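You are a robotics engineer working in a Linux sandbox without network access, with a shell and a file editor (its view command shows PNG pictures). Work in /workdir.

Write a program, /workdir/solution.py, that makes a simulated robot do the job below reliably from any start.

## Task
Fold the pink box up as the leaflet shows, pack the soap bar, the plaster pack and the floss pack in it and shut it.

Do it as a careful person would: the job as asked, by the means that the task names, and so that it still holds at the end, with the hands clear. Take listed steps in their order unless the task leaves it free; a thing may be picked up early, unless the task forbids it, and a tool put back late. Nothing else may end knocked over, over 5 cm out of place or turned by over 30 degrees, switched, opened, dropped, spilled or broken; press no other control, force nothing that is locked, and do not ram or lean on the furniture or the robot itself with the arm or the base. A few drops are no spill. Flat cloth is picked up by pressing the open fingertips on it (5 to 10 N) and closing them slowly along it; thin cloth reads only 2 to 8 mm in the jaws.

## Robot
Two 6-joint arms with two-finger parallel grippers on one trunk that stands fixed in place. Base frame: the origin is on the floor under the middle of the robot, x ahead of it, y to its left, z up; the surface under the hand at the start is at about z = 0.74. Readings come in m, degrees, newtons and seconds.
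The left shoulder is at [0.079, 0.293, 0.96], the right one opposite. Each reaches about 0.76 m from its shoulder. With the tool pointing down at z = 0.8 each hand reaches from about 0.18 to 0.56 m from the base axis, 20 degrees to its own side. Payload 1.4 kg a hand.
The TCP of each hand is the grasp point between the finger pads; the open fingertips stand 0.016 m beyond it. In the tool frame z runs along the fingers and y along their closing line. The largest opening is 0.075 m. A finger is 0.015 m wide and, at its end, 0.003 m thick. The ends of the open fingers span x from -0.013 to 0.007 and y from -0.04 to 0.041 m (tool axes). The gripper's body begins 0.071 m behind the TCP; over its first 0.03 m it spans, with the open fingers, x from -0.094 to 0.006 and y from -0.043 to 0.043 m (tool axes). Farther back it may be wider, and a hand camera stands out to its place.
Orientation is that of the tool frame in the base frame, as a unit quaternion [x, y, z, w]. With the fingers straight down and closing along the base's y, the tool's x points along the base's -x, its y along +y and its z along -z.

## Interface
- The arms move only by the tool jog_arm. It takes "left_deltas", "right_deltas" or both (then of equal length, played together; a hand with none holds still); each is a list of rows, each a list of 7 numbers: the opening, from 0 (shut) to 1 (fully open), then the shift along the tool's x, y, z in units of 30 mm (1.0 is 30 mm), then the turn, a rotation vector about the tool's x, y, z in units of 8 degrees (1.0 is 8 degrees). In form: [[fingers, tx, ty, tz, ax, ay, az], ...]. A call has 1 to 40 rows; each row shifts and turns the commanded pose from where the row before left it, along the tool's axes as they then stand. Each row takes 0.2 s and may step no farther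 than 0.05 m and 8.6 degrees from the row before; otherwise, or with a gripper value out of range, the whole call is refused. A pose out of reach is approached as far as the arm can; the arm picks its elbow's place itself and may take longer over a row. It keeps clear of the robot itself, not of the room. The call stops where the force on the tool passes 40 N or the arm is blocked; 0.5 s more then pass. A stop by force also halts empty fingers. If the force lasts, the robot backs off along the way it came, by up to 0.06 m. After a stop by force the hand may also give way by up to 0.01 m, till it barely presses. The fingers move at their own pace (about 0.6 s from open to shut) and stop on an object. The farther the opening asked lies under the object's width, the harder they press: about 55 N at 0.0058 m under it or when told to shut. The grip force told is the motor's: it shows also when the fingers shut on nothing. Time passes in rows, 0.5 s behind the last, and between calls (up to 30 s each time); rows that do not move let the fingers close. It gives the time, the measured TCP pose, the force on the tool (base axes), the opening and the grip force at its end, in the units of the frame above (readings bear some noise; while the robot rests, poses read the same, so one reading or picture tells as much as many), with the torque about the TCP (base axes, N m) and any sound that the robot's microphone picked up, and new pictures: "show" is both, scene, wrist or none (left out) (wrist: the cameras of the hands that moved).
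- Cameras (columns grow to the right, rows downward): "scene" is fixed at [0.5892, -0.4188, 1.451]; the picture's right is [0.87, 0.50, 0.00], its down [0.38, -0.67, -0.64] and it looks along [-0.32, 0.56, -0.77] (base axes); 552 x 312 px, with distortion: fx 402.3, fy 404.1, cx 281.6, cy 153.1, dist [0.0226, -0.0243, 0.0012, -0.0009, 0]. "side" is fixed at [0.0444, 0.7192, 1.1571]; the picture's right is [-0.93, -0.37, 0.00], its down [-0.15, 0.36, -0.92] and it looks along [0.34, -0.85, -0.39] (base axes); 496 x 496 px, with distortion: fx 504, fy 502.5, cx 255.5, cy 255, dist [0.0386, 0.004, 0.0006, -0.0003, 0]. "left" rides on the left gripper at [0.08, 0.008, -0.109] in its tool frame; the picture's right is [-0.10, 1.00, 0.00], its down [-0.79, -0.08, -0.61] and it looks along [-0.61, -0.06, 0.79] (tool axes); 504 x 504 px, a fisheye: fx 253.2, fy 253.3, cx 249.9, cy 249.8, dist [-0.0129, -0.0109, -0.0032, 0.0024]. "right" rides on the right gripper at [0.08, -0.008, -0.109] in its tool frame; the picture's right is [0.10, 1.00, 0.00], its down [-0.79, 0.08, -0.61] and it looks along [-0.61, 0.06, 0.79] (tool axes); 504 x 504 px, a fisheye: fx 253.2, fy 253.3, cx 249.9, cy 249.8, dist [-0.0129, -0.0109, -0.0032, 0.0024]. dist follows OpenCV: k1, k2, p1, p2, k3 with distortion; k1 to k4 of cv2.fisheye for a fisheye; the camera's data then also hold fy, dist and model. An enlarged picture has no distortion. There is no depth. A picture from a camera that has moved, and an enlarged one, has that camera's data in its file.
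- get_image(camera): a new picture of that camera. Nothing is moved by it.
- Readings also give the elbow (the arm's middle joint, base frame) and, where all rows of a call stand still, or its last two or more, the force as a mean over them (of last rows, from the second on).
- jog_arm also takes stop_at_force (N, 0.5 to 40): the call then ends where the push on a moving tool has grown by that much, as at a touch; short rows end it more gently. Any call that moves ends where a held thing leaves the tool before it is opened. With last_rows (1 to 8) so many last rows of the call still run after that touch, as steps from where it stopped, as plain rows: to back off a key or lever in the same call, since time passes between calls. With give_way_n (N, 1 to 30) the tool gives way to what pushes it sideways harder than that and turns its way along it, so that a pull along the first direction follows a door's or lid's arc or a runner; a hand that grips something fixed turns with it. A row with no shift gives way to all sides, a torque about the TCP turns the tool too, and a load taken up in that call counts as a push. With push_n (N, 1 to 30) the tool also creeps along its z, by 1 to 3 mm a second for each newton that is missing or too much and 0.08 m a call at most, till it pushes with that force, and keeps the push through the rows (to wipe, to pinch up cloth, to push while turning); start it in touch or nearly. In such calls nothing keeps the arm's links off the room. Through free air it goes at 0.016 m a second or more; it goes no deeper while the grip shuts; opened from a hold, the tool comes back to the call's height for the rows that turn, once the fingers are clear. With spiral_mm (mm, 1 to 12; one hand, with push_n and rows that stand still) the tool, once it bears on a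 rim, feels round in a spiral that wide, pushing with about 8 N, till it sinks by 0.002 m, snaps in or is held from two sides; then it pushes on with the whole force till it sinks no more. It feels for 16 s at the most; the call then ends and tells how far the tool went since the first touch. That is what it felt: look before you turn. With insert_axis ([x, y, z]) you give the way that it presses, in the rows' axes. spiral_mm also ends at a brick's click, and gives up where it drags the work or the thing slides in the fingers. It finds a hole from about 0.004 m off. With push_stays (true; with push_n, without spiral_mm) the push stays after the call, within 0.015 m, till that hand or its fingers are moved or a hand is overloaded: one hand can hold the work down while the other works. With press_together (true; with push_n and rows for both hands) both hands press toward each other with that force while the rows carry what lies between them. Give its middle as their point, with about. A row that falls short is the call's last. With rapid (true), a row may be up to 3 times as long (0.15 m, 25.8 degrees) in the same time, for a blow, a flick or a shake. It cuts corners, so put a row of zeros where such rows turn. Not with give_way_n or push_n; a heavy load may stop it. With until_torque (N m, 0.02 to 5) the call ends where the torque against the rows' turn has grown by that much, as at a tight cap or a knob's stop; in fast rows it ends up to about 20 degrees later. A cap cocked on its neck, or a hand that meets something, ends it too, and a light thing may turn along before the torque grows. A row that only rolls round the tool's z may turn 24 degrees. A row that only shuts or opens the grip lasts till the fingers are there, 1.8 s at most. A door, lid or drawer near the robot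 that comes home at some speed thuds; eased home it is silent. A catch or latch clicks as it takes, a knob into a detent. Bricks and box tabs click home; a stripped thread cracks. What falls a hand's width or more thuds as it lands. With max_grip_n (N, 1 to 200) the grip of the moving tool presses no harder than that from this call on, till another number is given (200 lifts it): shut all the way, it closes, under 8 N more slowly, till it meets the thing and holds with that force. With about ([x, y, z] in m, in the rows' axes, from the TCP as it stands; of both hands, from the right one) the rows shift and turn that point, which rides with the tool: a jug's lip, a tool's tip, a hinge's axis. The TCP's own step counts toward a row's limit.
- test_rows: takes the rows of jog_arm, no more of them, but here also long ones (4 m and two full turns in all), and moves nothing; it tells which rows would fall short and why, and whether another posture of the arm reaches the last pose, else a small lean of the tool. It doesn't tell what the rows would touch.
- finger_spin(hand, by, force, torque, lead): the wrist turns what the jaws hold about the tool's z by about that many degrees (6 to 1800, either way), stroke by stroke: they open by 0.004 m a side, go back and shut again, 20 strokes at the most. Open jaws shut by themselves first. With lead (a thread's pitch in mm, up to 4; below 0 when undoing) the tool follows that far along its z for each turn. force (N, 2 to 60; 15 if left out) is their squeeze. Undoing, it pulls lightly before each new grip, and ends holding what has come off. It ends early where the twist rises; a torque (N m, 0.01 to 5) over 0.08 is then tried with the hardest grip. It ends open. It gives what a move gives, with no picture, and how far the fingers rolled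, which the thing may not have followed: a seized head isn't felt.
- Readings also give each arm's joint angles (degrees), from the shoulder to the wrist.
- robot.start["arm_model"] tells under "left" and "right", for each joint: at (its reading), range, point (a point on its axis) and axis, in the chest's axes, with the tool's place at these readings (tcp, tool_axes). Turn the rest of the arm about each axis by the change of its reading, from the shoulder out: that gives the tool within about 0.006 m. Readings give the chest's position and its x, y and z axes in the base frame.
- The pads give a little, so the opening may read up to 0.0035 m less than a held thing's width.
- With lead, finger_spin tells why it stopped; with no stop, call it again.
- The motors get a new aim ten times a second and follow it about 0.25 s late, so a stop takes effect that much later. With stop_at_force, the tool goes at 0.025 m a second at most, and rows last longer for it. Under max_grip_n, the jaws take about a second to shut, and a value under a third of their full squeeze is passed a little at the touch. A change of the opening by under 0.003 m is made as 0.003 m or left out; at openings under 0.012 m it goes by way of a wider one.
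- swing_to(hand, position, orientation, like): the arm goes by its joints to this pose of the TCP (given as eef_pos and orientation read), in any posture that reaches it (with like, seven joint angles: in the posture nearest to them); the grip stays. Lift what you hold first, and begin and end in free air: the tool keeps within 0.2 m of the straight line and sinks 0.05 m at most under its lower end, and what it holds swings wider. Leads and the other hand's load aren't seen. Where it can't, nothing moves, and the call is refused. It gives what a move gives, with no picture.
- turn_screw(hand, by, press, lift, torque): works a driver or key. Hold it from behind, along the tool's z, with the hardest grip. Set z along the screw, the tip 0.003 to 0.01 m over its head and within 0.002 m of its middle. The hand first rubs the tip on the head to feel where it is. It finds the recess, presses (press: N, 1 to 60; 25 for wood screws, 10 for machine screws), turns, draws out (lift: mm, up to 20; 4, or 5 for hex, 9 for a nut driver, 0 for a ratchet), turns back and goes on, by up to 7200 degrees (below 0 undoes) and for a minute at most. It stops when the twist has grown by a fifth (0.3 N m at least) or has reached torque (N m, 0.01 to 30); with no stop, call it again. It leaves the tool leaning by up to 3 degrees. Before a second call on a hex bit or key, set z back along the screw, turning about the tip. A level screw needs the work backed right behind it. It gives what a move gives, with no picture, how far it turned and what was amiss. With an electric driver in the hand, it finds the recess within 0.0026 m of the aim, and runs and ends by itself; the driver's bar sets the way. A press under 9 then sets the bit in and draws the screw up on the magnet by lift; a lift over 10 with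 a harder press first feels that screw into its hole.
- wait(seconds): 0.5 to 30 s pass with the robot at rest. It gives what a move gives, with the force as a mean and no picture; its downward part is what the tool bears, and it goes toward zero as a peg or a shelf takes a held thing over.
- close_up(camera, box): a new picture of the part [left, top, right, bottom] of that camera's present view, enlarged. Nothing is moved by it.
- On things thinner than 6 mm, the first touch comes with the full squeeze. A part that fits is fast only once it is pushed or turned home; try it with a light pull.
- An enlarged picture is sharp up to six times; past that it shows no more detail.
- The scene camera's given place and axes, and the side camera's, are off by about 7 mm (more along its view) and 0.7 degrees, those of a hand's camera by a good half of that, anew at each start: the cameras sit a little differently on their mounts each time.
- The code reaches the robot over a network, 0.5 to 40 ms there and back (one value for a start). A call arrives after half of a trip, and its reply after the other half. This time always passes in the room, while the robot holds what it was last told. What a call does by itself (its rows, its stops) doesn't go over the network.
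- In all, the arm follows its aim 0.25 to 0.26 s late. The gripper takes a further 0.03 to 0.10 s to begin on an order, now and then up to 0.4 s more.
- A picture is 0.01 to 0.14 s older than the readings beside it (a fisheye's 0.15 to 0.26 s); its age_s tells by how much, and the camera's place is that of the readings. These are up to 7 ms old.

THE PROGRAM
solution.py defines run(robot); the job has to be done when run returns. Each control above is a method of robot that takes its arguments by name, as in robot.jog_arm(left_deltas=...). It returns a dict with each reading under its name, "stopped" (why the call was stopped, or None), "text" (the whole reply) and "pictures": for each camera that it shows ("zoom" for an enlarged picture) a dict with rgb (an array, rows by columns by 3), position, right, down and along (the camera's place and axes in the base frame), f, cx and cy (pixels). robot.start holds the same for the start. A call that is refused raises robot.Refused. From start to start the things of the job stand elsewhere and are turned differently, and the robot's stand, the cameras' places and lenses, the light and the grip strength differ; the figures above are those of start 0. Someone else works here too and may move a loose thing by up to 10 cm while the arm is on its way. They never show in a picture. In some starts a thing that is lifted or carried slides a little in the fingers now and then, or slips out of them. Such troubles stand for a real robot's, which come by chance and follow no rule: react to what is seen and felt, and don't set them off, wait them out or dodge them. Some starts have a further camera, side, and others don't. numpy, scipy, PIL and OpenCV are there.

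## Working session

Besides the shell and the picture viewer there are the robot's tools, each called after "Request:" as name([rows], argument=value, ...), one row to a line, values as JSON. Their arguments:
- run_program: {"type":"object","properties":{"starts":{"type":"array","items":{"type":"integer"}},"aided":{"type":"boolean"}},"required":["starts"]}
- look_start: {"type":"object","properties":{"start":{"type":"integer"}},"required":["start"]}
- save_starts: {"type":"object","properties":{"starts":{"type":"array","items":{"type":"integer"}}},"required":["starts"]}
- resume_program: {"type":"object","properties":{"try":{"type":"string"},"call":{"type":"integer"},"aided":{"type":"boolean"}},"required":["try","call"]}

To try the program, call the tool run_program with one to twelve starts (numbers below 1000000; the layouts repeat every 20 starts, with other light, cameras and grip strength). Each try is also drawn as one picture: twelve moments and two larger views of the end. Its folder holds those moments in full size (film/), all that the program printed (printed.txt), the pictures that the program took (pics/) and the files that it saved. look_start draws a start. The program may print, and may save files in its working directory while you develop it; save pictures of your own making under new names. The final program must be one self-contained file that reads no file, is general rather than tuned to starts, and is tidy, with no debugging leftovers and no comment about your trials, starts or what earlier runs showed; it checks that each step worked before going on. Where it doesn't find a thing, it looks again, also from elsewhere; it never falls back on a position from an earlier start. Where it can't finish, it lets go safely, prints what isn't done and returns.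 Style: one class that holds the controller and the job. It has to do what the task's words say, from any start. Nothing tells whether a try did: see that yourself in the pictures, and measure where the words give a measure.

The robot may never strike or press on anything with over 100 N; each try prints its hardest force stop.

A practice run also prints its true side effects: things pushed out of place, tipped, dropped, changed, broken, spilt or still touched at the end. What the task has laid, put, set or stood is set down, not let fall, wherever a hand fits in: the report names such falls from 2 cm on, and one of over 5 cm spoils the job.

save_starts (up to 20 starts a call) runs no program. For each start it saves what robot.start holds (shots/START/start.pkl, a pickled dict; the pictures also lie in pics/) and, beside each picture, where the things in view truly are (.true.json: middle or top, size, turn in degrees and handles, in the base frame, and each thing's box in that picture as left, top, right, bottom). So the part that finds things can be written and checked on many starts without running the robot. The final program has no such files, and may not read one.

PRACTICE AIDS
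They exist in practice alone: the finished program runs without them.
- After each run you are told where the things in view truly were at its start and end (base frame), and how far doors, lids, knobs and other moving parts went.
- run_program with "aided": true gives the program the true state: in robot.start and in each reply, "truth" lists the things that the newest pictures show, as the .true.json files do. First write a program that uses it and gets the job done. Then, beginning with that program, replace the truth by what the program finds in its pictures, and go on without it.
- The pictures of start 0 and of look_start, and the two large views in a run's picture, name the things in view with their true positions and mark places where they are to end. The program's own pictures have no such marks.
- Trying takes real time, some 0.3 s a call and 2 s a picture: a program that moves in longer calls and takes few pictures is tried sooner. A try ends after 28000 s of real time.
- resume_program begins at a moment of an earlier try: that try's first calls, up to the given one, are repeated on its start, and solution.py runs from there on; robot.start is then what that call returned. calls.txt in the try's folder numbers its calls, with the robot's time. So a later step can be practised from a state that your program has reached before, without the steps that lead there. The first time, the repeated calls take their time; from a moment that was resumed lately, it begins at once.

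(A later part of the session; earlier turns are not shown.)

```bash
cd /workdir && ls && wc -l src/*.py
```

```text
cal1.pkl
cal1.py
cal2.py
dev
geo0.py
handfit.py
l2.sh
last.sh
lg.sh
mk.sh
mk20.sh
mock.py
mont.py
near.sh
pics
rect.py
runs
shots
showtrue.py
solution.py
src
src_049
src_051
src_055
src_058
src_064
src_067
src_068
src_old
start0
tips.py
tips2.py
tri.py
  405 src/00_head.py
  318 src/10_arm.py
  201 src/20_see.py
  238 src/25_find.py
  329 src/30_fold.py
  132 src/40_lid.py
  129 src/45_pack.py
   58 src/50_job.py
 1810 total
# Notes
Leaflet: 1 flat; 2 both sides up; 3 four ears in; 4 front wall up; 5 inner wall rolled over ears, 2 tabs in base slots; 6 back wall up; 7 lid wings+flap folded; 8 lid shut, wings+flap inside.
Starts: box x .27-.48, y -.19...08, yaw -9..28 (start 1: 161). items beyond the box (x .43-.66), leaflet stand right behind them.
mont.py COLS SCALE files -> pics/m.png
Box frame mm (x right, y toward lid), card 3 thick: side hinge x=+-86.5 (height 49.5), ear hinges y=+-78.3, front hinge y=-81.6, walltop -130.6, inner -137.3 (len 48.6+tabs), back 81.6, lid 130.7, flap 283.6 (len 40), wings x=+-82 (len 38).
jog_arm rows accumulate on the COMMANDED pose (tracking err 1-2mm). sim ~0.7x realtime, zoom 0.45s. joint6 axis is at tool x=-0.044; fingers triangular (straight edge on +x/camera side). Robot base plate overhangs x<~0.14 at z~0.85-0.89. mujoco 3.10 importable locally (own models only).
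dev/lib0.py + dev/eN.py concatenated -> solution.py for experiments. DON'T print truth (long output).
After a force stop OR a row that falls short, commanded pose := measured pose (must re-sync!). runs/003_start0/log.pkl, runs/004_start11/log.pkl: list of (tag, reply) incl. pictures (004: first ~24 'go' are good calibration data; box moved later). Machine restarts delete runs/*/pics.
```

```bash
cd /workdir && cat src/30_fold.py
```

```text
    # ---------------------------------------------------------------- folding

    def calibrate(self):
        """Show the blank to each hand's camera from the postures in which the hand will work."""
        views = [((20, 30, 105), 40, 15), ((0, 60, 55), 90, 25), ((-50, -20, 55), 90, 20), ((60, 0, 55), 80, 30), ((0, 40, 65), 0, 10)]
        for end in (1, -1):
            self.park(self.hand_at(end))
        for end in (1, -1):
            hand = self.hand_at(end)
            for number, ((x, y, z), yaw, lean) in enumerate(views):
                aims = [self.aim((x + out, end * y, z), stance(-end * yaw, lean), OPENING) for out in range(0, 100, 10)]
                aim = next((aim for aim in aims if self.leeway(aim, ROBOT_PLATE) > 14), aims[-1])
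                self.travel(hand, aim._replace(pose=self.leaning(hand, aim.pose)), 60)
                picture = self.view(hand).picture
                if number < 3:
                    self.find_fingertips(hand, picture)
                self.look(hand, self.placed(hand, picture))
            self.park(hand)

    def press_on(self, hand, x, y, axes, force=21):
        """Hold the card down on the table with the shut fingers."""
        point = np.array([x, y, 3])
        for share in (1, 0.75):
            self.travel(hand, self.aim(point - 55 * axes[:, 2], axes))
            self.look(hand)
            self.move(hand, [self.aim(point - 12 * axes[:, 2], axes)], 20)
            if self.move(hand, [self.aim(point, axes), self.aim(point, axes, force=-share * force * UP)], 10):
                return
        raise Failed(f"the {hand} hand cannot hold the card down")

    def pinch_lean(self, hand, name, edge, yaw, width, least=0):
        """The least lean with which the hand can pinch up this edge; None if there is none."""
        outward = crease_of(name)[1]
        outer, inside = round(outward @ turn(UP, yaw) @ Y), edge + (4 - width) * outward + 3 * UP
        for lean in range(least, 40, 5):
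            aims = [self.aim(inside + (8, 0, up), stance(yaw, lean, outer * roll), width, -outer) for roll, up in ((-3, 18), (-3, -10), (32, 0))]
            if self.within_reach(hand, aims):
                return lean
        return None

    def pinch_lift(self, hand, name, edge, yaw, width, least_lean):
        """Pinch a lying panel's edge against a fingertip pressed on the card, and roll the hand to lift it."""
        outward = crease_of(name)[1]
        outer, beyond = round(outward @ turn(UP, yaw) @ Y), edge + 4 * outward
        inside, lean = beyond - width * outward + 3 * UP, self.pinch_lean(hand, name, edge, yaw, width, least_lean)
        if lean is None:
            raise Failed(f"the {name} is out of reach")
        level = stance(yaw, lean, -outer * 2.8)
        self.travel(hand, self.aim(beyond + 14 * UP, level, width, outer))
        self.look(hand)
        poised = self.aim(beyond + 7 * UP, level, width, outer)
        self.move(hand, [poised])
        self.settle(hand, poised)
        for down in [slant * X - UP for slant in (0, 0.15, 0.3, 0.4)]:
            landed = self.aim(inside, level, width, -outer, 20 * down, -6 * UP)
            if self.clear_of_robot(hand, landed):
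                break
        if self.move(hand, [self.aim(beyond, level, width, outer, -3 * UP), landed], 6):
            width = self.jaws(hand, 2, 17)
            inside = np.r_[self.fingertip(hand, -outer)[:2], 3]
            for roll, force, seconds in ((11, 22, 2), (21, 20, 2), (29, 17, 1.5)):
                rolled = self.aim(inside, stance(yaw, lean, outer * roll), width, -outer, force * down, 4 * UP)
                if hand not in self.adrift and self.width(hand) > 25 and self.move(hand, [rolled._replace(width=2)], 5):
                    self.wait(seconds)
        self.let_go(hand, self.width(hand) + 14, 0, 40)

    def folded(self, name, point):
        """Where a point of the flat blank now is in the box frame."""
        return carry(np.linalg.inv(box_frame(self.state)) @ panel_poses(self.state)[0][name], np.multiply(point, MM)) / MM

    def start_fold(self, hand, names, edge, yaw, width, least_lean=0):
        """Pinch up the lying panels, of which the last bears the edge, until the edge stays off the table."""
        outer = round(crease_of(names[-1])[1] @ turn(UP, yaw) @ Y)
        for _ in range(6):
            if self.folded(names[-1], edge)[2] <= 13.5:
                self.pinch_lift(hand, names[-1], edge, yaw, width, least_lean)
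                for name in names:
                    self.expect(name, self.angle(name) + 8 / len(names), 10 / len(names))
                self.unsettle(3, 1)
                self.travel(hand, self.aim(edge + 55 * UP, stance(yaw, 22), OPENING, outer), 50)
                self.look(hand)
        if self.folded(names[-1], edge)[2] <= 13.5:
            raise Failed(f"the {names[-1]} does not come off the table")

    def overfold(self, hand, name):
        """Push a started panel over past upright with the pad of the outer finger, so that its crease sets."""
        fold = FOLDS[name]
        edge = np.array(fold.edge)
        point, outward = crease_of(name)
        length = (edge - point) @ outward
        hinge = edge - length * outward
        outer = round(outward @ turn(UP, fold.yaw) @ Y)
        axes = stance(fold.yaw, self.pinch_lean(hand, name, *fold[1:5]) or fold.lean)

        def place(angle):
            c, s = polar(angle)
            if angle <= 90:
                return hinge + (1.5 + length * c) * outward + max(length * s - 9, 3) * UP
            return hinge + ((length - 9) * c + 1.5 * s) * outward + (1.5 + (length - 9) * s - 1.5 * c) * UP

        def pad(angle, clear=0.0, push=0.0):
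            c, s = polar(angle)
            preload = np.clip((70 - angle) / 30, 0, 1)
            force = push * (c * UP - s * outward - preload * (c * outward + s * UP))
            return self.aim(place(angle) + clear * outward, axes, length + 14, outer, force)

        self.travel(hand, pad(self.angle(name), 9))
        self.look(hand)
        self.move(hand, [pad(angle, 0, 4) for angle in np.linspace(self.angle(name), 70, 4)], 6)
        push = 4.0
        for angle in np.r_[np.arange(80, fold.top, 10), fold.top, fold.top]:
            self.move(hand, [pad(angle, 0, push)], 8)
            c, s = polar(angle)
            lag = (place(angle) - self.fingertip(hand, outer)) @ (c * UP - s * outward)
            push = np.clip(push + 0.12 * lag, 2, 12)
        self.wait(4)
        self.move(hand, [pad(angle) for angle in np.linspace(fold.top, fold.rest, 4)] + [pad(fold.rest, 16)], 8)
        self.expect(name, fold.rest, 6)

    def crease(self, name):
        """Fold a side, a wing or the flap up from the table, while the other hand holds the card down."""
        fold = FOLDS[name]
        pusher, holder = self.hand_at(fold.end), self.hand_at(-fold.end)
        for allowance in (20, 8):
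            if self.angle(name) < fold.least:
                self.park(holder)
                self.start_fold(pusher, [name], np.array(fold.edge), fold.yaw, fold.width)
                self.press_on(holder, *fold.hold, stance(*fold.axes))
                self.overfold(pusher, name)
                self.ease(holder, 0, 50)
                self.inspect(pusher, name, fold.rest)
                self.park(holder)
            if self.angle(name) < fold.least - allowance:
                raise Failed(f"the {name} does not stay up")

    def on_side(self, side, along, height):
        """The point of a side wall's plane at this height."""
        c, s = polar(self.angle(SIDE[side] + " side"))
        return np.array([side * (86.5 + (height - 1.5) * c / s), along, height])

    def grip_wall(self, hand, point, axes, force=25, width=36):
        """Take a standing wall between the fingers."""
        self.travel(hand, self.aim(point - 40 * axes[:, 2], axes, width))
        self.look(hand)
        self.move(hand, [self.aim(point, axes, width)], 15)
        self.settle(hand, self.aim(point, axes, width), 1.5 * MM)
        if np.linalg.norm(self.fingertip(hand) - point) > 12 or self.jaws(hand, 0, force) < 0.8:
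            raise Failed("the wall is not between the fingers")

    def side_grip(self, side, end, along, lean, height):
        """The point and the tool axes with which the hand at that end grips a side."""
        return self.on_side(side, end * along, height), stance(-end * 90, lean, -end * side * (88 - self.angle(SIDE[side] + " side")))

    def hold_upright(self, hand, side, along, axes, force=15):
        """Grip a side so that it stands square, and press the box onto the table by it."""
        point = np.array([side * 86.5, along, 23])
        self.grip_wall(hand, point, axes, 40, 52)
        self.move(hand, [self.aim(point, axes, force=-force * UP)], 8)

    def let_go(self, hand, width=36, back=45, rise=0):
        """Stop pressing, open the fingers and draw them back along their length."""
        self.ease(hand)
        self.jaws(hand, width)
        self.ease(hand, rise, back)

    def sliding(self, place, aim):
        """The aim, carried along with the box on its way to a place (x, y, yaw)."""
        start = box_frame(self.state)
        change = place - self.state[[0, 1, 3]]
        change[2] = wrapped(change[2])
        path = []
        for share in np.linspace(0, 1, 7):
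            x, y, yaw = self.state[[0, 1, 3]] + share * change
            motion = box_frame([x, y, self.state[2], yaw, self.state[HANDED]]) @ np.linalg.inv(start)
            path.append(Aim(motion @ aim.pose, aim.width, [(force, carry(motion, point)) for force, point in aim.pushes]))
        return path

    def shift_box(self, side, place):
        """Slide the box to a place by a side that stands."""
        def room(choice):
            hand, (point, axes) = self.hand_at(choice[1]), self.side_grip(side, choice[1], 10, choice[0], 29)
            path = self.sliding(place, self.aim(point - 45 * axes[:, 2], axes))[::3]
            return min(20, self.leeway(self.aim(point, axes, 36), lid), *(self.joint_room(hand, self.reach(hand, aim.pose)) for aim in path))

        lid = self.points_on(("lid", "far wing", "near wing", "flap"))
        lean, end = max(product((10, 20, 30), (-1, 1)), key=room)
        hand, (point, axes) = self.hand_at(end), self.side_grip(side, end, 10, lean, 29)
        self.park(self.hand_at(-end))
        self.grip_wall(hand, point, axes)
        self.move(hand, self.sliding(place, self.aim(point + 2 * UP, axes)), 12)
        self.state[[0, 1, 3]] = place
        self.move(hand, [self.aim(point, axes)])
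        self.unsettle(4, 2)
        self.let_go(hand)
        self.look(hand)
        return hand

    def drag_blank(self, place):
        """Slide the flat blank to a place with two fingertips on its base."""
        hand, point, axes = self.hands_for(self.state)[0], np.array([0, 0, 3]), stance(0, 24)
        pull = 4 * box_frame(self.state)[:3, :3].T @ unit([*(place[:2] - self.state[:2]), 0])
        self.travel(hand, self.aim(point + 15 * UP, axes, 70))
        self.move(hand, [self.aim(point, axes, 70, force=-12 * UP)], 6)
        self.move(hand, self.sliding(place, self.aim(point, axes, 70, force=pull - 12 * UP)), 10)
        self.state[[0, 1, 3]] = *carry(self.tool(hand), TIP * MM)[:2], place[2]
        self.unsettle(6, 5)
        self.ease(hand, 90)
        self.look(hand)
        return hand

    def fold_sides(self):
        """Begin with the side that is within reach; the box is then slid by it to where the other is."""
        def first_side():
            return max((1, -1), key=lambda side: (self.angle(SIDE[side] + " side") > 10, side * (0.36 - self.state[0])))

        name = SIDE[first_side()] + " side"
        fold = FOLDS[name]
        if self.angle(name) < 10 and not self.pinch_lean(self.hand_at(-1), name, fold.edge + 15 * X, fold.yaw, fold.width, fold.lean):
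            self.make_room("blank", 0)
        first = first_side()
        self.crease(SIDE[first] + " side")
        self.make_room(SIDE[-first] + " side", first)
        self.crease(SIDE[-first] + " side")

    def fold_ear(self, side, end):
        """Sweep an ear inward past square with the shut fingers, while the other hand holds its wall."""
        name = f"{SIDE[side]} {END[end]} ear"
        sweeper, holder = self.hand_at(end), self.hand_at(-end)
        hinge, axes = self.on_side(side, end * 78.3, 27), stance(-end * 90, 37)

        def tip(angle, clear, push=0.0):
            c, s = polar(angle)
            along, ahead = np.array([-side * s, end * c, 0]), np.array([-side * c, -end * s, 0])
            return self.aim(hinge + 38 * along - clear * ahead, axes, force=push * ahead)

        self.travel(sweeper, tip(self.angle(name), 22), 80)
        self.grip_wall(holder, *self.side_grip(side, -end, 45, 34, 28))
        self.move(sweeper, [tip(angle, 6, 1.5) for angle in np.r_[np.arange(self.angle(name), 145, 20), 152]], 8)
        self.wait(3)
        if gap(self.tool(sweeper), tip(152, 6).pose)[0] > 15 * MM:
            raise Failed(f"the {name} does not give way")
        self.move(sweeper, [tip(135, 8), tip(110, 12)], 10)
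        self.ease(sweeper, 55)
        self.let_go(holder)
        self.inspect(sweeper, name, 92)

    def fold_ears(self):
        self.make_room("front", 1)
        for side, end in product((1, -1), (1, -1)):
            name = f"{SIDE[side]} {END[end]} ear"
            if self.angle(name) < 70:
                self.fold_ear(side, end)
            if self.angle(name) < 70:
                raise Failed(f"the {name} does not stay in")

    def at_front(self, finger, x, row):
        y, z, lean, roll, width, ahead, up = row
        return self.aim((x, y, z), stance(0, lean, roll), width, finger, ahead * Y + up * UP)

    def trace(self, hand, finger, x, path):
        """Lead a fingertip through a table of places in a plane across the front wall."""
        rows = [[np.interp(place, range(len(path)), column) for column in np.transpose(path)] for place in np.arange(0, len(path) - 0.9, 0.5)]
        self.follow(hand, [self.at_front(finger, x, row) for row in rows])

    def hook_inner_wall(self, hand, x=-18):
        """Get under the inner wall's edge and push it over, leaning on the edge so that the front wall stays low."""
        edge = self.folded("inner wall", (x, -184.2, 0))[1]
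        scoop = stance(0, 0, 40)
        start = self.aim((x, edge - 10, 5), scoop)
        self.travel(hand, start, 70)
        self.settle(hand, start)
        self.move(hand, [self.aim((x, edge - 8, 2), scoop, force=-UP), self.aim((x, edge + 11, 3), scoop, force=Y)], 6)
        self.trace(hand, 1, x, HOOK)
        self.wait(2)
        self.move(hand, [self.aim((x, y, z), stance(0, 0, -15)) for y, z in ((-125, 66), (-155, 70), (-165, 100))], 10)

    def roll_front(self, hand, x=-58):
        """Keep the front wall up with one finger, and press the inner wall over the ears with the other."""
        y, z, _, roll = RAISE[0][:4]
        self.move(hand, [self.aim((x, y - 20, z + up), stance(0, 0, roll), OPENING, -1) for up in (70, 5)])
        self.trace(hand, -1, x, RAISE)
        self.move(hand, [self.at_front(-1, x, row) for row in PRESS], 6)
        for ahead, down in ((0, 16), (-2, 19), (1, 22), (-4, 24), (2, 25), (-5, 26), (2, 26), (-5, 26)):
            height = self.fingertip(hand, 1)[2]
            if height < 29 or not self.move(hand, [self.at_front(-1, x, (-83, height - 4, 0, 6, 39, ahead, -down))], 6):
                break
        if self.fingertip(hand, 1)[2] > 42:
            raise Failed("the inner wall does not go down over the ears")
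        self.trace(hand, -1, x, SQUEEZE)

    def lock_front(self, hand, x=-60):
        """Squeeze the rolled wall square and bear on its ridge with the palm until both tabs click home."""
        def bear(force, width):
            pose = self.aim((x, -83, 23), stance(0, -27), width, -1).pose
            aim = Aim(pose, width, [(-force * UP, carry(pose, [-0.09, 0, -0.065]))])
            return self.insist(hand, aim)

        self.clicks = 0
        for width in (9.3, 9.1, 9.5, 8.7, 9.2, 9.8, 8.3, 9.3):
            self.jaws(hand, 15)
            if not bear(10, 15) or self.fingertip(hand)[2] > 42:
                break
            self.jaws(hand, width)
            for force in (24, 29):
                if self.clicks < 2 and bear(force, width) and self.reading[hand + "_grip_force"] < 30:
                    self.wait(2)
            bear(10, width)
            if self.clicks >= 2:
                break
        self.jaws(hand, 18)
        self.let_go(hand, 40, 60)
        if self.clicks < 2:
            raise Failed("the inner wall's tabs do not click into the base")
        for name, degrees in (("front wall", 89.5), ("wall top", 81), ("inner wall", 98.5), ("far side", 88.8), ("near side", 88.8),
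                              ("far front ear", 89.6), ("near front ear", 89.6)):
            self.expect(name, degrees, 0.7)
        self.unsettle(4, 3)
        self.look(hand)

    def fold_front(self):
        roller, holder = self.hand_at(-1), self.hand_at(1)
        self.make_room("front", 1)
        self.start_fold(roller, ["wall top", "inner wall"], np.array([15, -184.2, 0]), 0, 69, 12)
        self.hold_upright(holder, -1, 41, stance(-90, 34, -4.5), 20)
        self.hook_inner_wall(roller)
        self.roll_front(roller)
        self.let_go(holder)
        self.lock_front(roller)
```

```bash
cd /workdir && cat src/00_head.py
```

```text
"""Fold a roll-end postal box from its flat blank, pack three things in it and shut it.

Box frame: origin on the table under the middle of the base, y toward the lid, x toward the side that lies
farther from the robot. It is left-handed where the lid lies to the robot's right, so that the same moves
serve with the hands' parts swapped. Places in the box frame and openings are in mm, the room is in metres.
"""
import re
from collections import namedtuple
from contextlib import suppress
from itertools import product

import cv2
import numpy as np
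from scipy.ndimage import map_coordinates
from scipy.spatial.transform import Rotation

MM = 0.001
HANDS = ("left", "right")
JOINTS = [0, 1, 3, 4, 5, 6]
OPENING = 75
CARD = 3 * MM
X, Y, UP = np.eye(3)
SIDE, END = {1: "far", -1: "near"}, {1: "back", -1: "front"}
COMPLIANCE = 1.1 / np.array([80, 80, 80, 10, 10, 10])


def mirrored(points):
    return [(-x, y) for x, y in reversed(points)]


def symmetric(half):
    return half + mirrored(half)


def blank_panels():
    """Name: (parent, point on the crease, crease direction, outline), in mm on the flat blank."""
    side = [(86.5, -78.3), (135.4, -78.3), (135.4, 78.3), (86.5, 78.3)]
    front_ear = [(89.5, -137.7), (123.2, -137.7), (133.4, -118), (133.4, -78.3), (89.5, -78.3)]
    back_ear = [(89.5, 78.3), (133.4, 78.3), (133.4, 113.7), (123, 133.7), (89.5, 133.7)]
    wing = [(82.2, 136), (92.6, 139.5), (105.3, 151.3), (114.3, 164.6), (122.8, 181.6), (122.8, 260), (82.2, 277.3)]
    inner = [(29.5, -184.2), (32.5, -187.2), (62.5, -187.2), (65.5, -184.2), (80.7, -184.2), (83.5, -137.3)]
    return {
        "base": (None, (0, 0), (1, 0), symmetric([(86.5, -81.6), (86.5, 81.6)])),
        "far side": ("base", (86.5, 0), (0, -1), side),
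        "near side": ("base", (-86.5, 0), (0, 1), mirrored(side)),
        "far front ear": ("far side", (0, -78.3), (-1, 0), front_ear),
        "near front ear": ("near side", (0, -78.3), (-1, 0), mirrored(front_ear)),
        "far back ear": ("far side", (0, 78.3), (1, 0), back_ear),
        "near back ear": ("near side", (0, 78.3), (1, 0), mirrored(back_ear)),
        "front wall": ("base", (0, -81.6), (-1, 0), symmetric([(88, -130.6), (88, -81.6)])),
        "wall top": ("front wall", (0, -130.6), (-1, 0), symmetric([(83.5, -137.3), (83.5, -130.6)])),
        "inner wall": ("wall top", (0, -137.3), (-1, 0), symmetric(inner)),
        "back wall": ("base", (0, 81.6), (1, 0), symmetric([(86.5, 81.6), (86.5, 130.7)])),
        "lid": ("back wall", (0, 130.7), (1, 0), symmetric([(82.2, 130.7), (82.2, 283.6)])),
        "far wing": ("lid", (82.2, 0), (0, -1), wing),
        "near wing": ("lid", (-82.2, 0), (0, 1), mirrored(wing)),
        "flap": ("lid", (0, 283.6), (1, 0), symmetric([(76.7, 283.6), (65.2, 324)])),
    }


PANELS = blank_panels()
CREASES = list(PANELS)[1:]

# Length, width and height of the things to pack, and their places in the box (mm).
GOODS = {"soap bar": (78, 50, 20), "plaster pack": (70, 46, 19), "floss pack": (56, 48, 18)}
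SLOTS = {"soap bar": (0, 38), "plaster pack": (-33, -26), "floss pack": (40, -25)}
TABLE = 0.74
TIP = np.array([2, 0, 15.5])
ROBOT_PLATE = np.array(list(product([0.15, 0.17], np.arange(-0.45, 0.45, 0.015), [0.8, 0.83, 0.853])))

# Where the box best stands for a stage of the work (m; y counts toward its lid), the rectangles that have to be free
# of things then, and the points that have to be over the table and at least so far (m) from the robot.
Stage = namedtuple("Stage", "x y footprint outposts")
TRAY, FLAT_FRONT = [(-90, -90), (92, 325)], [(-90, -188), (92, 0)]
FLAT_SIDE, FLAT_WING = [(0, -138), (150, 134)], [(0, 136), (123, 277)]
NEAR_WALL, NEAR_EDGE = [((-95, -80), 0.2), ((-95, 80), 0.2)], [((-139, -55), 0.212), ((-139, 39), 0.212)]
STAGES = {
    "blank": Stage(0.39, -0.03, [TRAY, FLAT_FRONT, FLAT_WING, FLAT_SIDE], NEAR_WALL + NEAR_EDGE),
    "far side": Stage(0.365, -0.03, [TRAY, FLAT_FRONT, FLAT_WING, FLAT_SIDE], [((-75, -80), 0.22), ((-75, 80), 0.22)]),
    "near side": Stage(0.365, -0.03, [TRAY, FLAT_FRONT, FLAT_WING], NEAR_WALL + NEAR_EDGE),
    "front": Stage(0.365, -0.03, [TRAY, FLAT_FRONT, FLAT_WING], NEAR_WALL),
    "far wing": Stage(0.36, -0.09, [TRAY, FLAT_WING, [(0, 205), (145, 250)]], NEAR_WALL),
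    "near wing": Stage(0.38, -0.09, [TRAY], NEAR_WALL + [((-127, 228), 0.25)]),
    "packing": Stage(0.36, -0.04, [TRAY, [(0, -90), (115, 250)]], NEAR_WALL + [((0, 0), 0.34), ((0, 300), 0.335)]),
}

# How a panel is creased from the table: the end whose hand pushes, the point of the edge (mm) with that hand's yaw, opening
# and lean, the degrees to which it is pushed, at which it comes to rest, and the least that will do, and the other hand's hold.
Crease = namedtuple("Crease", "end edge yaw width lean top rest least hold axes")
FOLDS = {
    "far side": Crease(-1, (135.4, -55, 0), 90, 70, 28, 143, 78, 74, (15, 52), (-90, 33, 0)),
    "near side": Crease(-1, (-135.4, -55, 0), 90, 70, 28, 143, 78, 74, (-15, 52), (-90, 33, 0)),
    "far wing": Crease(1, (122.8, 228, 0), -90, 54, 30, 156, 93, 87, (0, 187), (0, 0, 40)),
    "near wing": Crease(1, (-122.8, 228, 0), -90, 54, 30, 156, 93, 87, (0, 187), (0, 0, 40)),
    "flap": Crease(1, (0, 324, 0), 0, 54, 8, 110, 62, 50, (0, 187), (0, 0, 40)),
}

# Fingertip paths that fold the front: y and z (mm), the hand's lean and roll, its opening, and its push along y and z (N).
HOOK = [(-165, 28, 0, 40, 0, 0.7, 0.7), (-156, 49, 0, 20, 0, 1.5, 0.5), (-137, 66, 0, -5, 0, 2.5, -0.5), (-119, 68, 0, -28, 0, 3.5, -2),
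        (-103, 61, 0, -28, 0, 3.5, -2.5), (-97, 57, 0, -25, 0, 3, -3)]
RAISE = [(-150, 5, 0, 55, 75, 0, 0), (-128, 6, 0, 55, 75, 0.5, 1), (-119, 18, 0, 56, 75, 1.5, 2.5), (-111, 27, 0, 58, 75, 2, 2),
         (-101, 33, 0, 58, 75, 3, 1.5), (-90, 37, 0, 58, 75, 3.5, 0), (-81, 37, 0, 58, 75, 4, -1.5)]
PRESS = [(-83, 35, 0, 52, 56, 3.5, -2), (-83, 35, 0, 40, 50, 2.5, -3), (-83, 35, 0, 28, 45, 1.5, -5), (-83, 35, 0, 20, 42, 1, -6),
         (-83, 34, 0, 11, 40, 0.5, -7)]
SQUEEZE = [(-83, 27, -6, 0, 36, 1, -3), (-83, 26, -16, 1, 26, 1, -3), (-83, 24, -24, 1, 15, 0, -3)]

# Places in the estimator's state: the box, its creases, then the errors of each arm and fixed camera.
BOX, HANDED = slice(0, 4), 4
FOLD = {name: 5 + i for i, name in enumerate(CREASES)}
SHAPE = 5 + len(CREASES)
ARM_PRIOR = {
    "zero": [0.015, 0.015, 0.015, 0.02, 0.02, 0.05],
    "gain": [0.01] * 6,
    "sag": [0.0, 0.0015, 0.0015, 0.008, 0.01, 0.0],
    "play": [0.002, 0.001, 0.001, 0.002, 0.002, 0.003],
    "local": [0.002, 0.002, 0.003, 0.004, 0.004, 0.004],
    "foot": [0.002] * 3 + [0.004] * 3,
    "mount": [0.003] * 3 + [0.005] * 3,
}
ARM_SIZE = 6 * len(ARM_PRIOR)
ARM = {hand: {kind: slice(SHAPE + i * ARM_SIZE + 6 * j, SHAPE + i * ARM_SIZE + 6 * j + 6)
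              for j, kind in enumerate(ARM_PRIOR)} for i, hand in enumerate(HANDS)}
FIXED = {name: slice(SHAPE + 2 * ARM_SIZE + 6 * i, SHAPE + 2 * ARM_SIZE + 6 * i + 6)
         for i, name in enumerate(("scene", "side"))}
STATES = SHAPE + 2 * ARM_SIZE + 12


# A true tool pose, an opening, and the (force, point) pairs that the hand is to press with there.
Aim = namedtuple("Aim", "pose width pushes")

# A picture and the true pose of its camera.
View = namedtuple("View", "picture camera")


class Failed(Exception):
    """A step of the job could not be done."""


def unit(v):
    return np.asarray(v, float) / np.linalg.norm(v)


def skew(v):
    return np.array([[0, -v[2], v[1]], [v[2], 0, -v[0]], [-v[1], v[0], 0]])


def exp_turn(vector):
    """Rotation matrix of a rotation vector in radians."""
    return cv2.Rodrigues(np.asarray(vector, float))[0]


def log_turn(matrix):
    return Rotation.from_matrix(matrix).as_rotvec()


def turn(axis, degrees):
    return exp_turn(unit(axis) * np.radians(degrees))


def frame(position, rotation):
    pose = np.eye(4)
    pose[:3, :3], pose[:3, 3] = rotation, position
    return pose


def nudge(six):
    return frame(six[:3], exp_turn(six[3:]))


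def carry(pose, points):
    return np.asarray(points, float) @ pose[:3, :3].T + pose[:3, 3]


def between(a, b, share):
    rotation = a[:3, :3] @ exp_turn(share * log_turn(a[:3, :3].T @ b[:3, :3]))
    return frame(a[:3, 3] + share * (b[:3, 3] - a[:3, 3]), rotation)


def gap(a, b):
    """Distance and angle between two poses."""
    return np.linalg.norm(a[:3, 3] - b[:3, 3]), np.degrees(np.linalg.norm(log_turn(a[:3, :3].T @ b[:3, :3])))


def stance(yaw=0, lean=0, roll=0):
    """Tool axes. At yaw 0 the jaws close along y, lean points the fingers toward x and roll toward y."""
    return turn(UP, yaw) @ turn(X, roll) @ turn(Y, -lean) @ np.diag([-1.0, 1.0, -1.0])


def drawn_back(aim, back, up=0):
    """The aim, drawn back along the fingers and lifted (mm), without its pushes."""
    return Aim(frame(up * MM * UP, np.eye(3)) @ aim.pose @ frame(-back * MM * UP, np.eye(3)), aim.width, ())


def outside(points, low, high):
    """How far the nearest of the points lies outside a block; below 0 if one lies in it."""
    return np.maximum(np.subtract(low, points), np.subtract(points, high)).max(-1).min()


def wrapped(angle, period=2 * np.pi):
    return (angle + period / 2) % period - period / 2


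def polar(degrees):
    return np.cos(np.radians(degrees)), np.sin(np.radians(degrees))


def given_camera(picture):
    axes = np.array([picture["right"], picture["down"], picture["along"]]).T
    return frame(picture["position"], Rotation.from_matrix(axes).as_matrix())


def project(picture, camera, points):
    """Pixels of points, for the lens of this picture standing at this pose."""
    x, y, z = np.moveaxis((points - camera[:3, 3]) @ camera[:3, :3], -1, 0)
    k = picture.get("dist")
    if picture.get("model") == "fisheye":
        radius = np.hypot(x, y) + 1e-12
        angle = np.arctan2(radius, z)
        scale = angle * np.polyval([k[3], k[2], k[1], k[0], 1], np.minimum(angle, 1.2) ** 2) / radius
        x, y = x * scale, y * scale
    else:
        x, y = x / np.maximum(z, MM), y / np.maximum(z, MM)
        if k is not None:
            r2 = np.minimum(x * x + y * y, 1.0)
            scale = np.polyval([k[4], k[1], k[0], 1], r2)
            x, y = (x * scale + 2 * k[2] * x * y + k[3] * (r2 + 2 * x * x),
                    y * scale + 2 * k[3] * x * y + k[2] * (r2 + 2 * y * y))
    return np.stack([picture["cx"] + picture["f"] * x, picture["cy"] + picture.get("fy", picture["f"]) * y], -1)


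def sample(image, pixels):
    return map_coordinates(image, [pixels[..., 1], pixels[..., 0]], order=1, cval=np.nan)


def box_frame(shape):
    return frame(shape[:3], exp_turn(UP * shape[3]) @ np.diag([np.sign(shape[HANDED]), 1, 1]))


def panel_poses(shape):
    """Pose of each panel (mapping flat-blank points to the room) and each crease's point and axis."""
    poses = {"base": box_frame(shape) @ frame(UP * CARD / 2, np.eye(3))}
    axes = {}
    for name in CREASES:
        parent, point, direction, _ = PANELS[name]
        point, direction = np.array([*point, 0]) * MM, np.array([*direction, 0.0])
        rotation = exp_turn(direction * shape[FOLD[name]])
        poses[name] = poses[parent] @ frame(point - rotation @ point, rotation)
        axes[name] = carry(poses[parent], point), poses[parent][:3, :3] @ direction * np.sign(shape[HANDED])
    return poses, axes


def crease_of(name):
    """A point on a panel's crease and the way out from it to the panel's edge, on the flat blank."""
    _, point, direction, _ = PANELS[name]
    return np.array([*point, 0.0]), np.cross(UP, [*direction, 0.0])


def outline(name):
    return np.array(PANELS[name][3], float) * MM


def on_panel(name, points, margin=0.0):
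    """Whether flat-blank points lie on the panel's convex hull, widened by the margin."""
    corners = cv2.convexHull(outline(name).astype(np.float32))[:, 0].astype(float)
    along = np.roll(corners, -1, 0) - corners
    outward = np.c_[along[:, 1], -along[:, 0]] / np.linalg.norm(along, axis=1)[:, None]
    return (points[..., :2] @ outward.T - (corners * outward).sum(1) < margin).all(-1)


def rim_samples(name, step=5 * MM):
    """Points along a panel's outline, their outward normals, and the panel (or "") creased on there."""
    corners = outline(name)
    relatives = [other for other in PANELS if PANELS[other][0] == name or other == PANELS[name][0]]
    points, normals = [], []
    for a, b in zip(corners, np.roll(corners, -1, 0)):
        length = np.linalg.norm(b - a)
        if length > 10 * MM:
            count = max(1, round((length - 5 * MM) / step))
            along = (b - a) / length
            for distance in 2.5 * MM + (np.arange(count) + 0.5) / count * (length - 5 * MM):
                points.append([*(a + along * distance), 0])
                normals.append([along[1], -along[0], 0])
    points, normals = np.array(points), np.array(normals)
    joined = np.full(len(points), "", object)
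    for other in relatives:
        joined[on_panel(other, points + 0.5 * MM * normals)] = other
    return points, normals, joined


def overhead(view, middle, cells, step):
    """The view as seen from straight above, on a square grid of a level plane; rows go along x. Black where unseen."""
    offsets = np.arange(-cells, cells + 1) * step
    points = np.stack(np.meshgrid(offsets, offsets, [0.0], indexing="ij"), -1)[:, :, 0] + middle
    pixels = project(view.picture, view.camera, points).astype(np.float32)
    return cv2.remap(view.picture["rgb"], pixels[..., 0], pixels[..., 1], cv2.INTER_LINEAR).astype(np.float32)


def shadow(view, faces, middle, cells, step):
    """The cells of such a grid that the faces (polygons in the room) hide from the view."""
    eye, hidden = view.camera[:3, 3], np.zeros((2 * cells + 1,) * 2, np.uint8)
    for face in faces:
        reach = 1 / np.maximum((eye[2] - face[:, 2:]) / (eye[2] - middle[2]), 0.25)
        corners = (eye + (face - eye) * reach - middle)[:, 1::-1] / step + cells
        cv2.fillPoly(hidden, [np.round(corners * 16).astype(np.int32)], 1, shift=4)
    return hidden


def balanced(rgb):
    """Colours as shares of those of the pale table nearby."""
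    light = rgb.mean(-1)
    pale = (np.ptp(rgb, axis=-1) < 0.2 * light) & (light > 0.55 * np.percentile(light, 90))
    if pale.sum() < 50:
        return rgb / 180
    typical = np.median(rgb[pale], axis=0)
    pale &= np.ptp(rgb / typical, axis=-1) < 0.07 * light / typical.mean()
    small = cv2.resize(np.dstack([rgb, np.ones_like(light)]) * pale[..., None], (24, 24), interpolation=cv2.INTER_AREA)
    near = cv2.resize(cv2.GaussianBlur(small, (0, 0), 1.2), light.shape[::-1]) + 0.01 * np.r_[typical, 1]
    return (rgb * near[..., 3:] / near[..., :3]).astype(np.float32)


def disc(radius):
    return cv2.getStructuringElement(cv2.MORPH_ELLIPSE, (2 * round(radius) + 1,) * 2)


def likeness(name, rgb, step):
    """Two layers of an overhead picture: how much it looks like the named thing, and like what that stands on."""
    red, green, blue = np.moveaxis(balanced(rgb), -1, 0)
    total = red + green + blue + 0.1
    pink = ((red - green) / total > 0.055) & ((red - green) / total < 0.3) & (blue > 0.9 * green) & (total > 0.4)
    like, ground = pink, total > 1.5
    if name in GOODS:
        like = {"soap bar": (green - blue) / total > 0.14,
                "plaster pack": (red - np.maximum(green, blue)) / total > 0.22,
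                "floss pack": (blue > red) & (blue > 1.08) | ((blue - red) / total > 0.03) & (blue > 0.7)}[name]
        like = cv2.morphologyEx((like & (total > 0.3)).astype(np.uint8), cv2.MORPH_CLOSE, disc(5 * MM / step))
        for blob in cv2.findContours(like, cv2.RETR_EXTERNAL, cv2.CHAIN_APPROX_SIMPLE)[0]:
            if max(cv2.minAreaRect(blob)[1]) * step < 0.11:
                cv2.fillConvexPoly(like, cv2.convexHull(blob), 1)
        ground = pink | ground & (np.abs(red - blue) / total < 0.12)
    return np.dstack([np.where(like, 1, -1.0 * (total > 1.5)), np.where(like, -1, ground)]).astype(np.float32)


def match(name, views, faces_at, middle, yaws, span, radius, step):
    """How well a thing's shadow fits its colour, for each yaw and each shift from the middle by up to span.

    Each view that shows the thing wholly adds about 1 there.
    """
    cells = round(radius / step)
    scores = np.zeros((len(yaws),) + (2 * round(span / step) + 1,) * 2, np.float32)
    for view in views:
        layers = likeness(name, overhead(view, middle, cells + round(span / step), step), step)
        for score, yaw in zip(scores, yaws):
            inside = shadow(view, faces_at(yaw), middle, cells, step)
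            ring = cv2.dilate(inside, disc(9 * MM / step)) - inside
            pattern = np.dstack([part / max(part.sum(), 1) / 2 for part in (inside, ring)])
            score += cv2.matchTemplate(layers, pattern.astype(np.float32), cv2.TM_CCORR)
    return scores


def best_match(scores, middle, yaws, step):
    """The best place (x, y, yaw) of a match, and its score."""
    turned, row, column = np.unravel_index(scores.argmax(), scores.shape)
    return np.r_[middle[:2] + (np.array([row, column]) - scores.shape[1] // 2) * step, yaws[turned]], float(scores.max())


def block_faces(name, place, table):
    """The faces that show a thing's colour: of the white floss pack only the top does."""
    length, width, height = np.multiply(GOODS[name], MM)
    ring = np.array([(1, 1, 0), (-1, 1, 0), (-1, -1, 0), (1, -1, 0)]) * (length / 2, width / 2, 0)
    low = carry(frame([*place[:2], table], exp_turn(UP * place[2])), ring)
    high = low + height * UP
    sides = [np.array([low[i - 1], low[i], high[i], high[i - 1]]) for i in range(4)]
    return [high] + sides * (name != "floss pack")


def box_faces(shape):
    return [carry(pose, np.c_[outline(name), np.zeros(len(outline(name)))]) for name, pose in panel_poses(shape)[0].items()]


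def misfit(view, shape):
    """Shares of the box's picture in which card shows beside a box of this shape, and in which the table shows through it."""
    red, green, blue = np.moveaxis(cv2.GaussianBlur(view.picture["rgb"].astype(np.float32), (0, 0), 1), -1, 0)
    pinkness = (red - green) / (red + green + 20)
    pink = (pinkness > 0.07) & (pinkness < 0.35) & (blue > 0.85 * green)
    pale = (pinkness < 0.04) & (green > 0.6 * np.percentile(green, 90))
    inside = np.zeros(pink.shape, np.uint8)
    for name, pose in panel_poses(shape)[0].items():
        cv2.fillPoly(inside, [np.round(project(view.picture, view.camera, carry(pose, RIMS[name][0]))).astype(np.int32)], 1)
    blobs = cv2.connectedComponents(cv2.morphologyEx(pink.astype(np.uint8), cv2.MORPH_OPEN, disc(2)))[1]
    card = np.isin(blobs, blobs[inside > 0]) & (blobs > 0)
    slack = disc(3 * MM * view.picture["f"] / np.linalg.norm(view.camera[:3, 3] - shape[:3]) + 1)
    return np.array([(card & (cv2.dilate(inside, slack) == 0)).sum(), (pale & (cv2.erode(inside, slack) > 0)).sum()]) / max(inside.sum(), 1)


def panel_grid(name):
    corners = outline(name)
    spans = [np.linspace(low, high, 2 + round((high - low) / 0.012)) for low, high in zip(corners.min(0), corners.max(0))]
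    grid = np.array(list(product(*spans, [0.0])))
    return grid[on_panel(name, grid, 0.1 * MM)]


RIMS = {name: rim_samples(name) for name in PANELS}
GRIDS = {name: np.vstack([panel_grid(name), RIMS[name][0]]) for name in PANELS}
```

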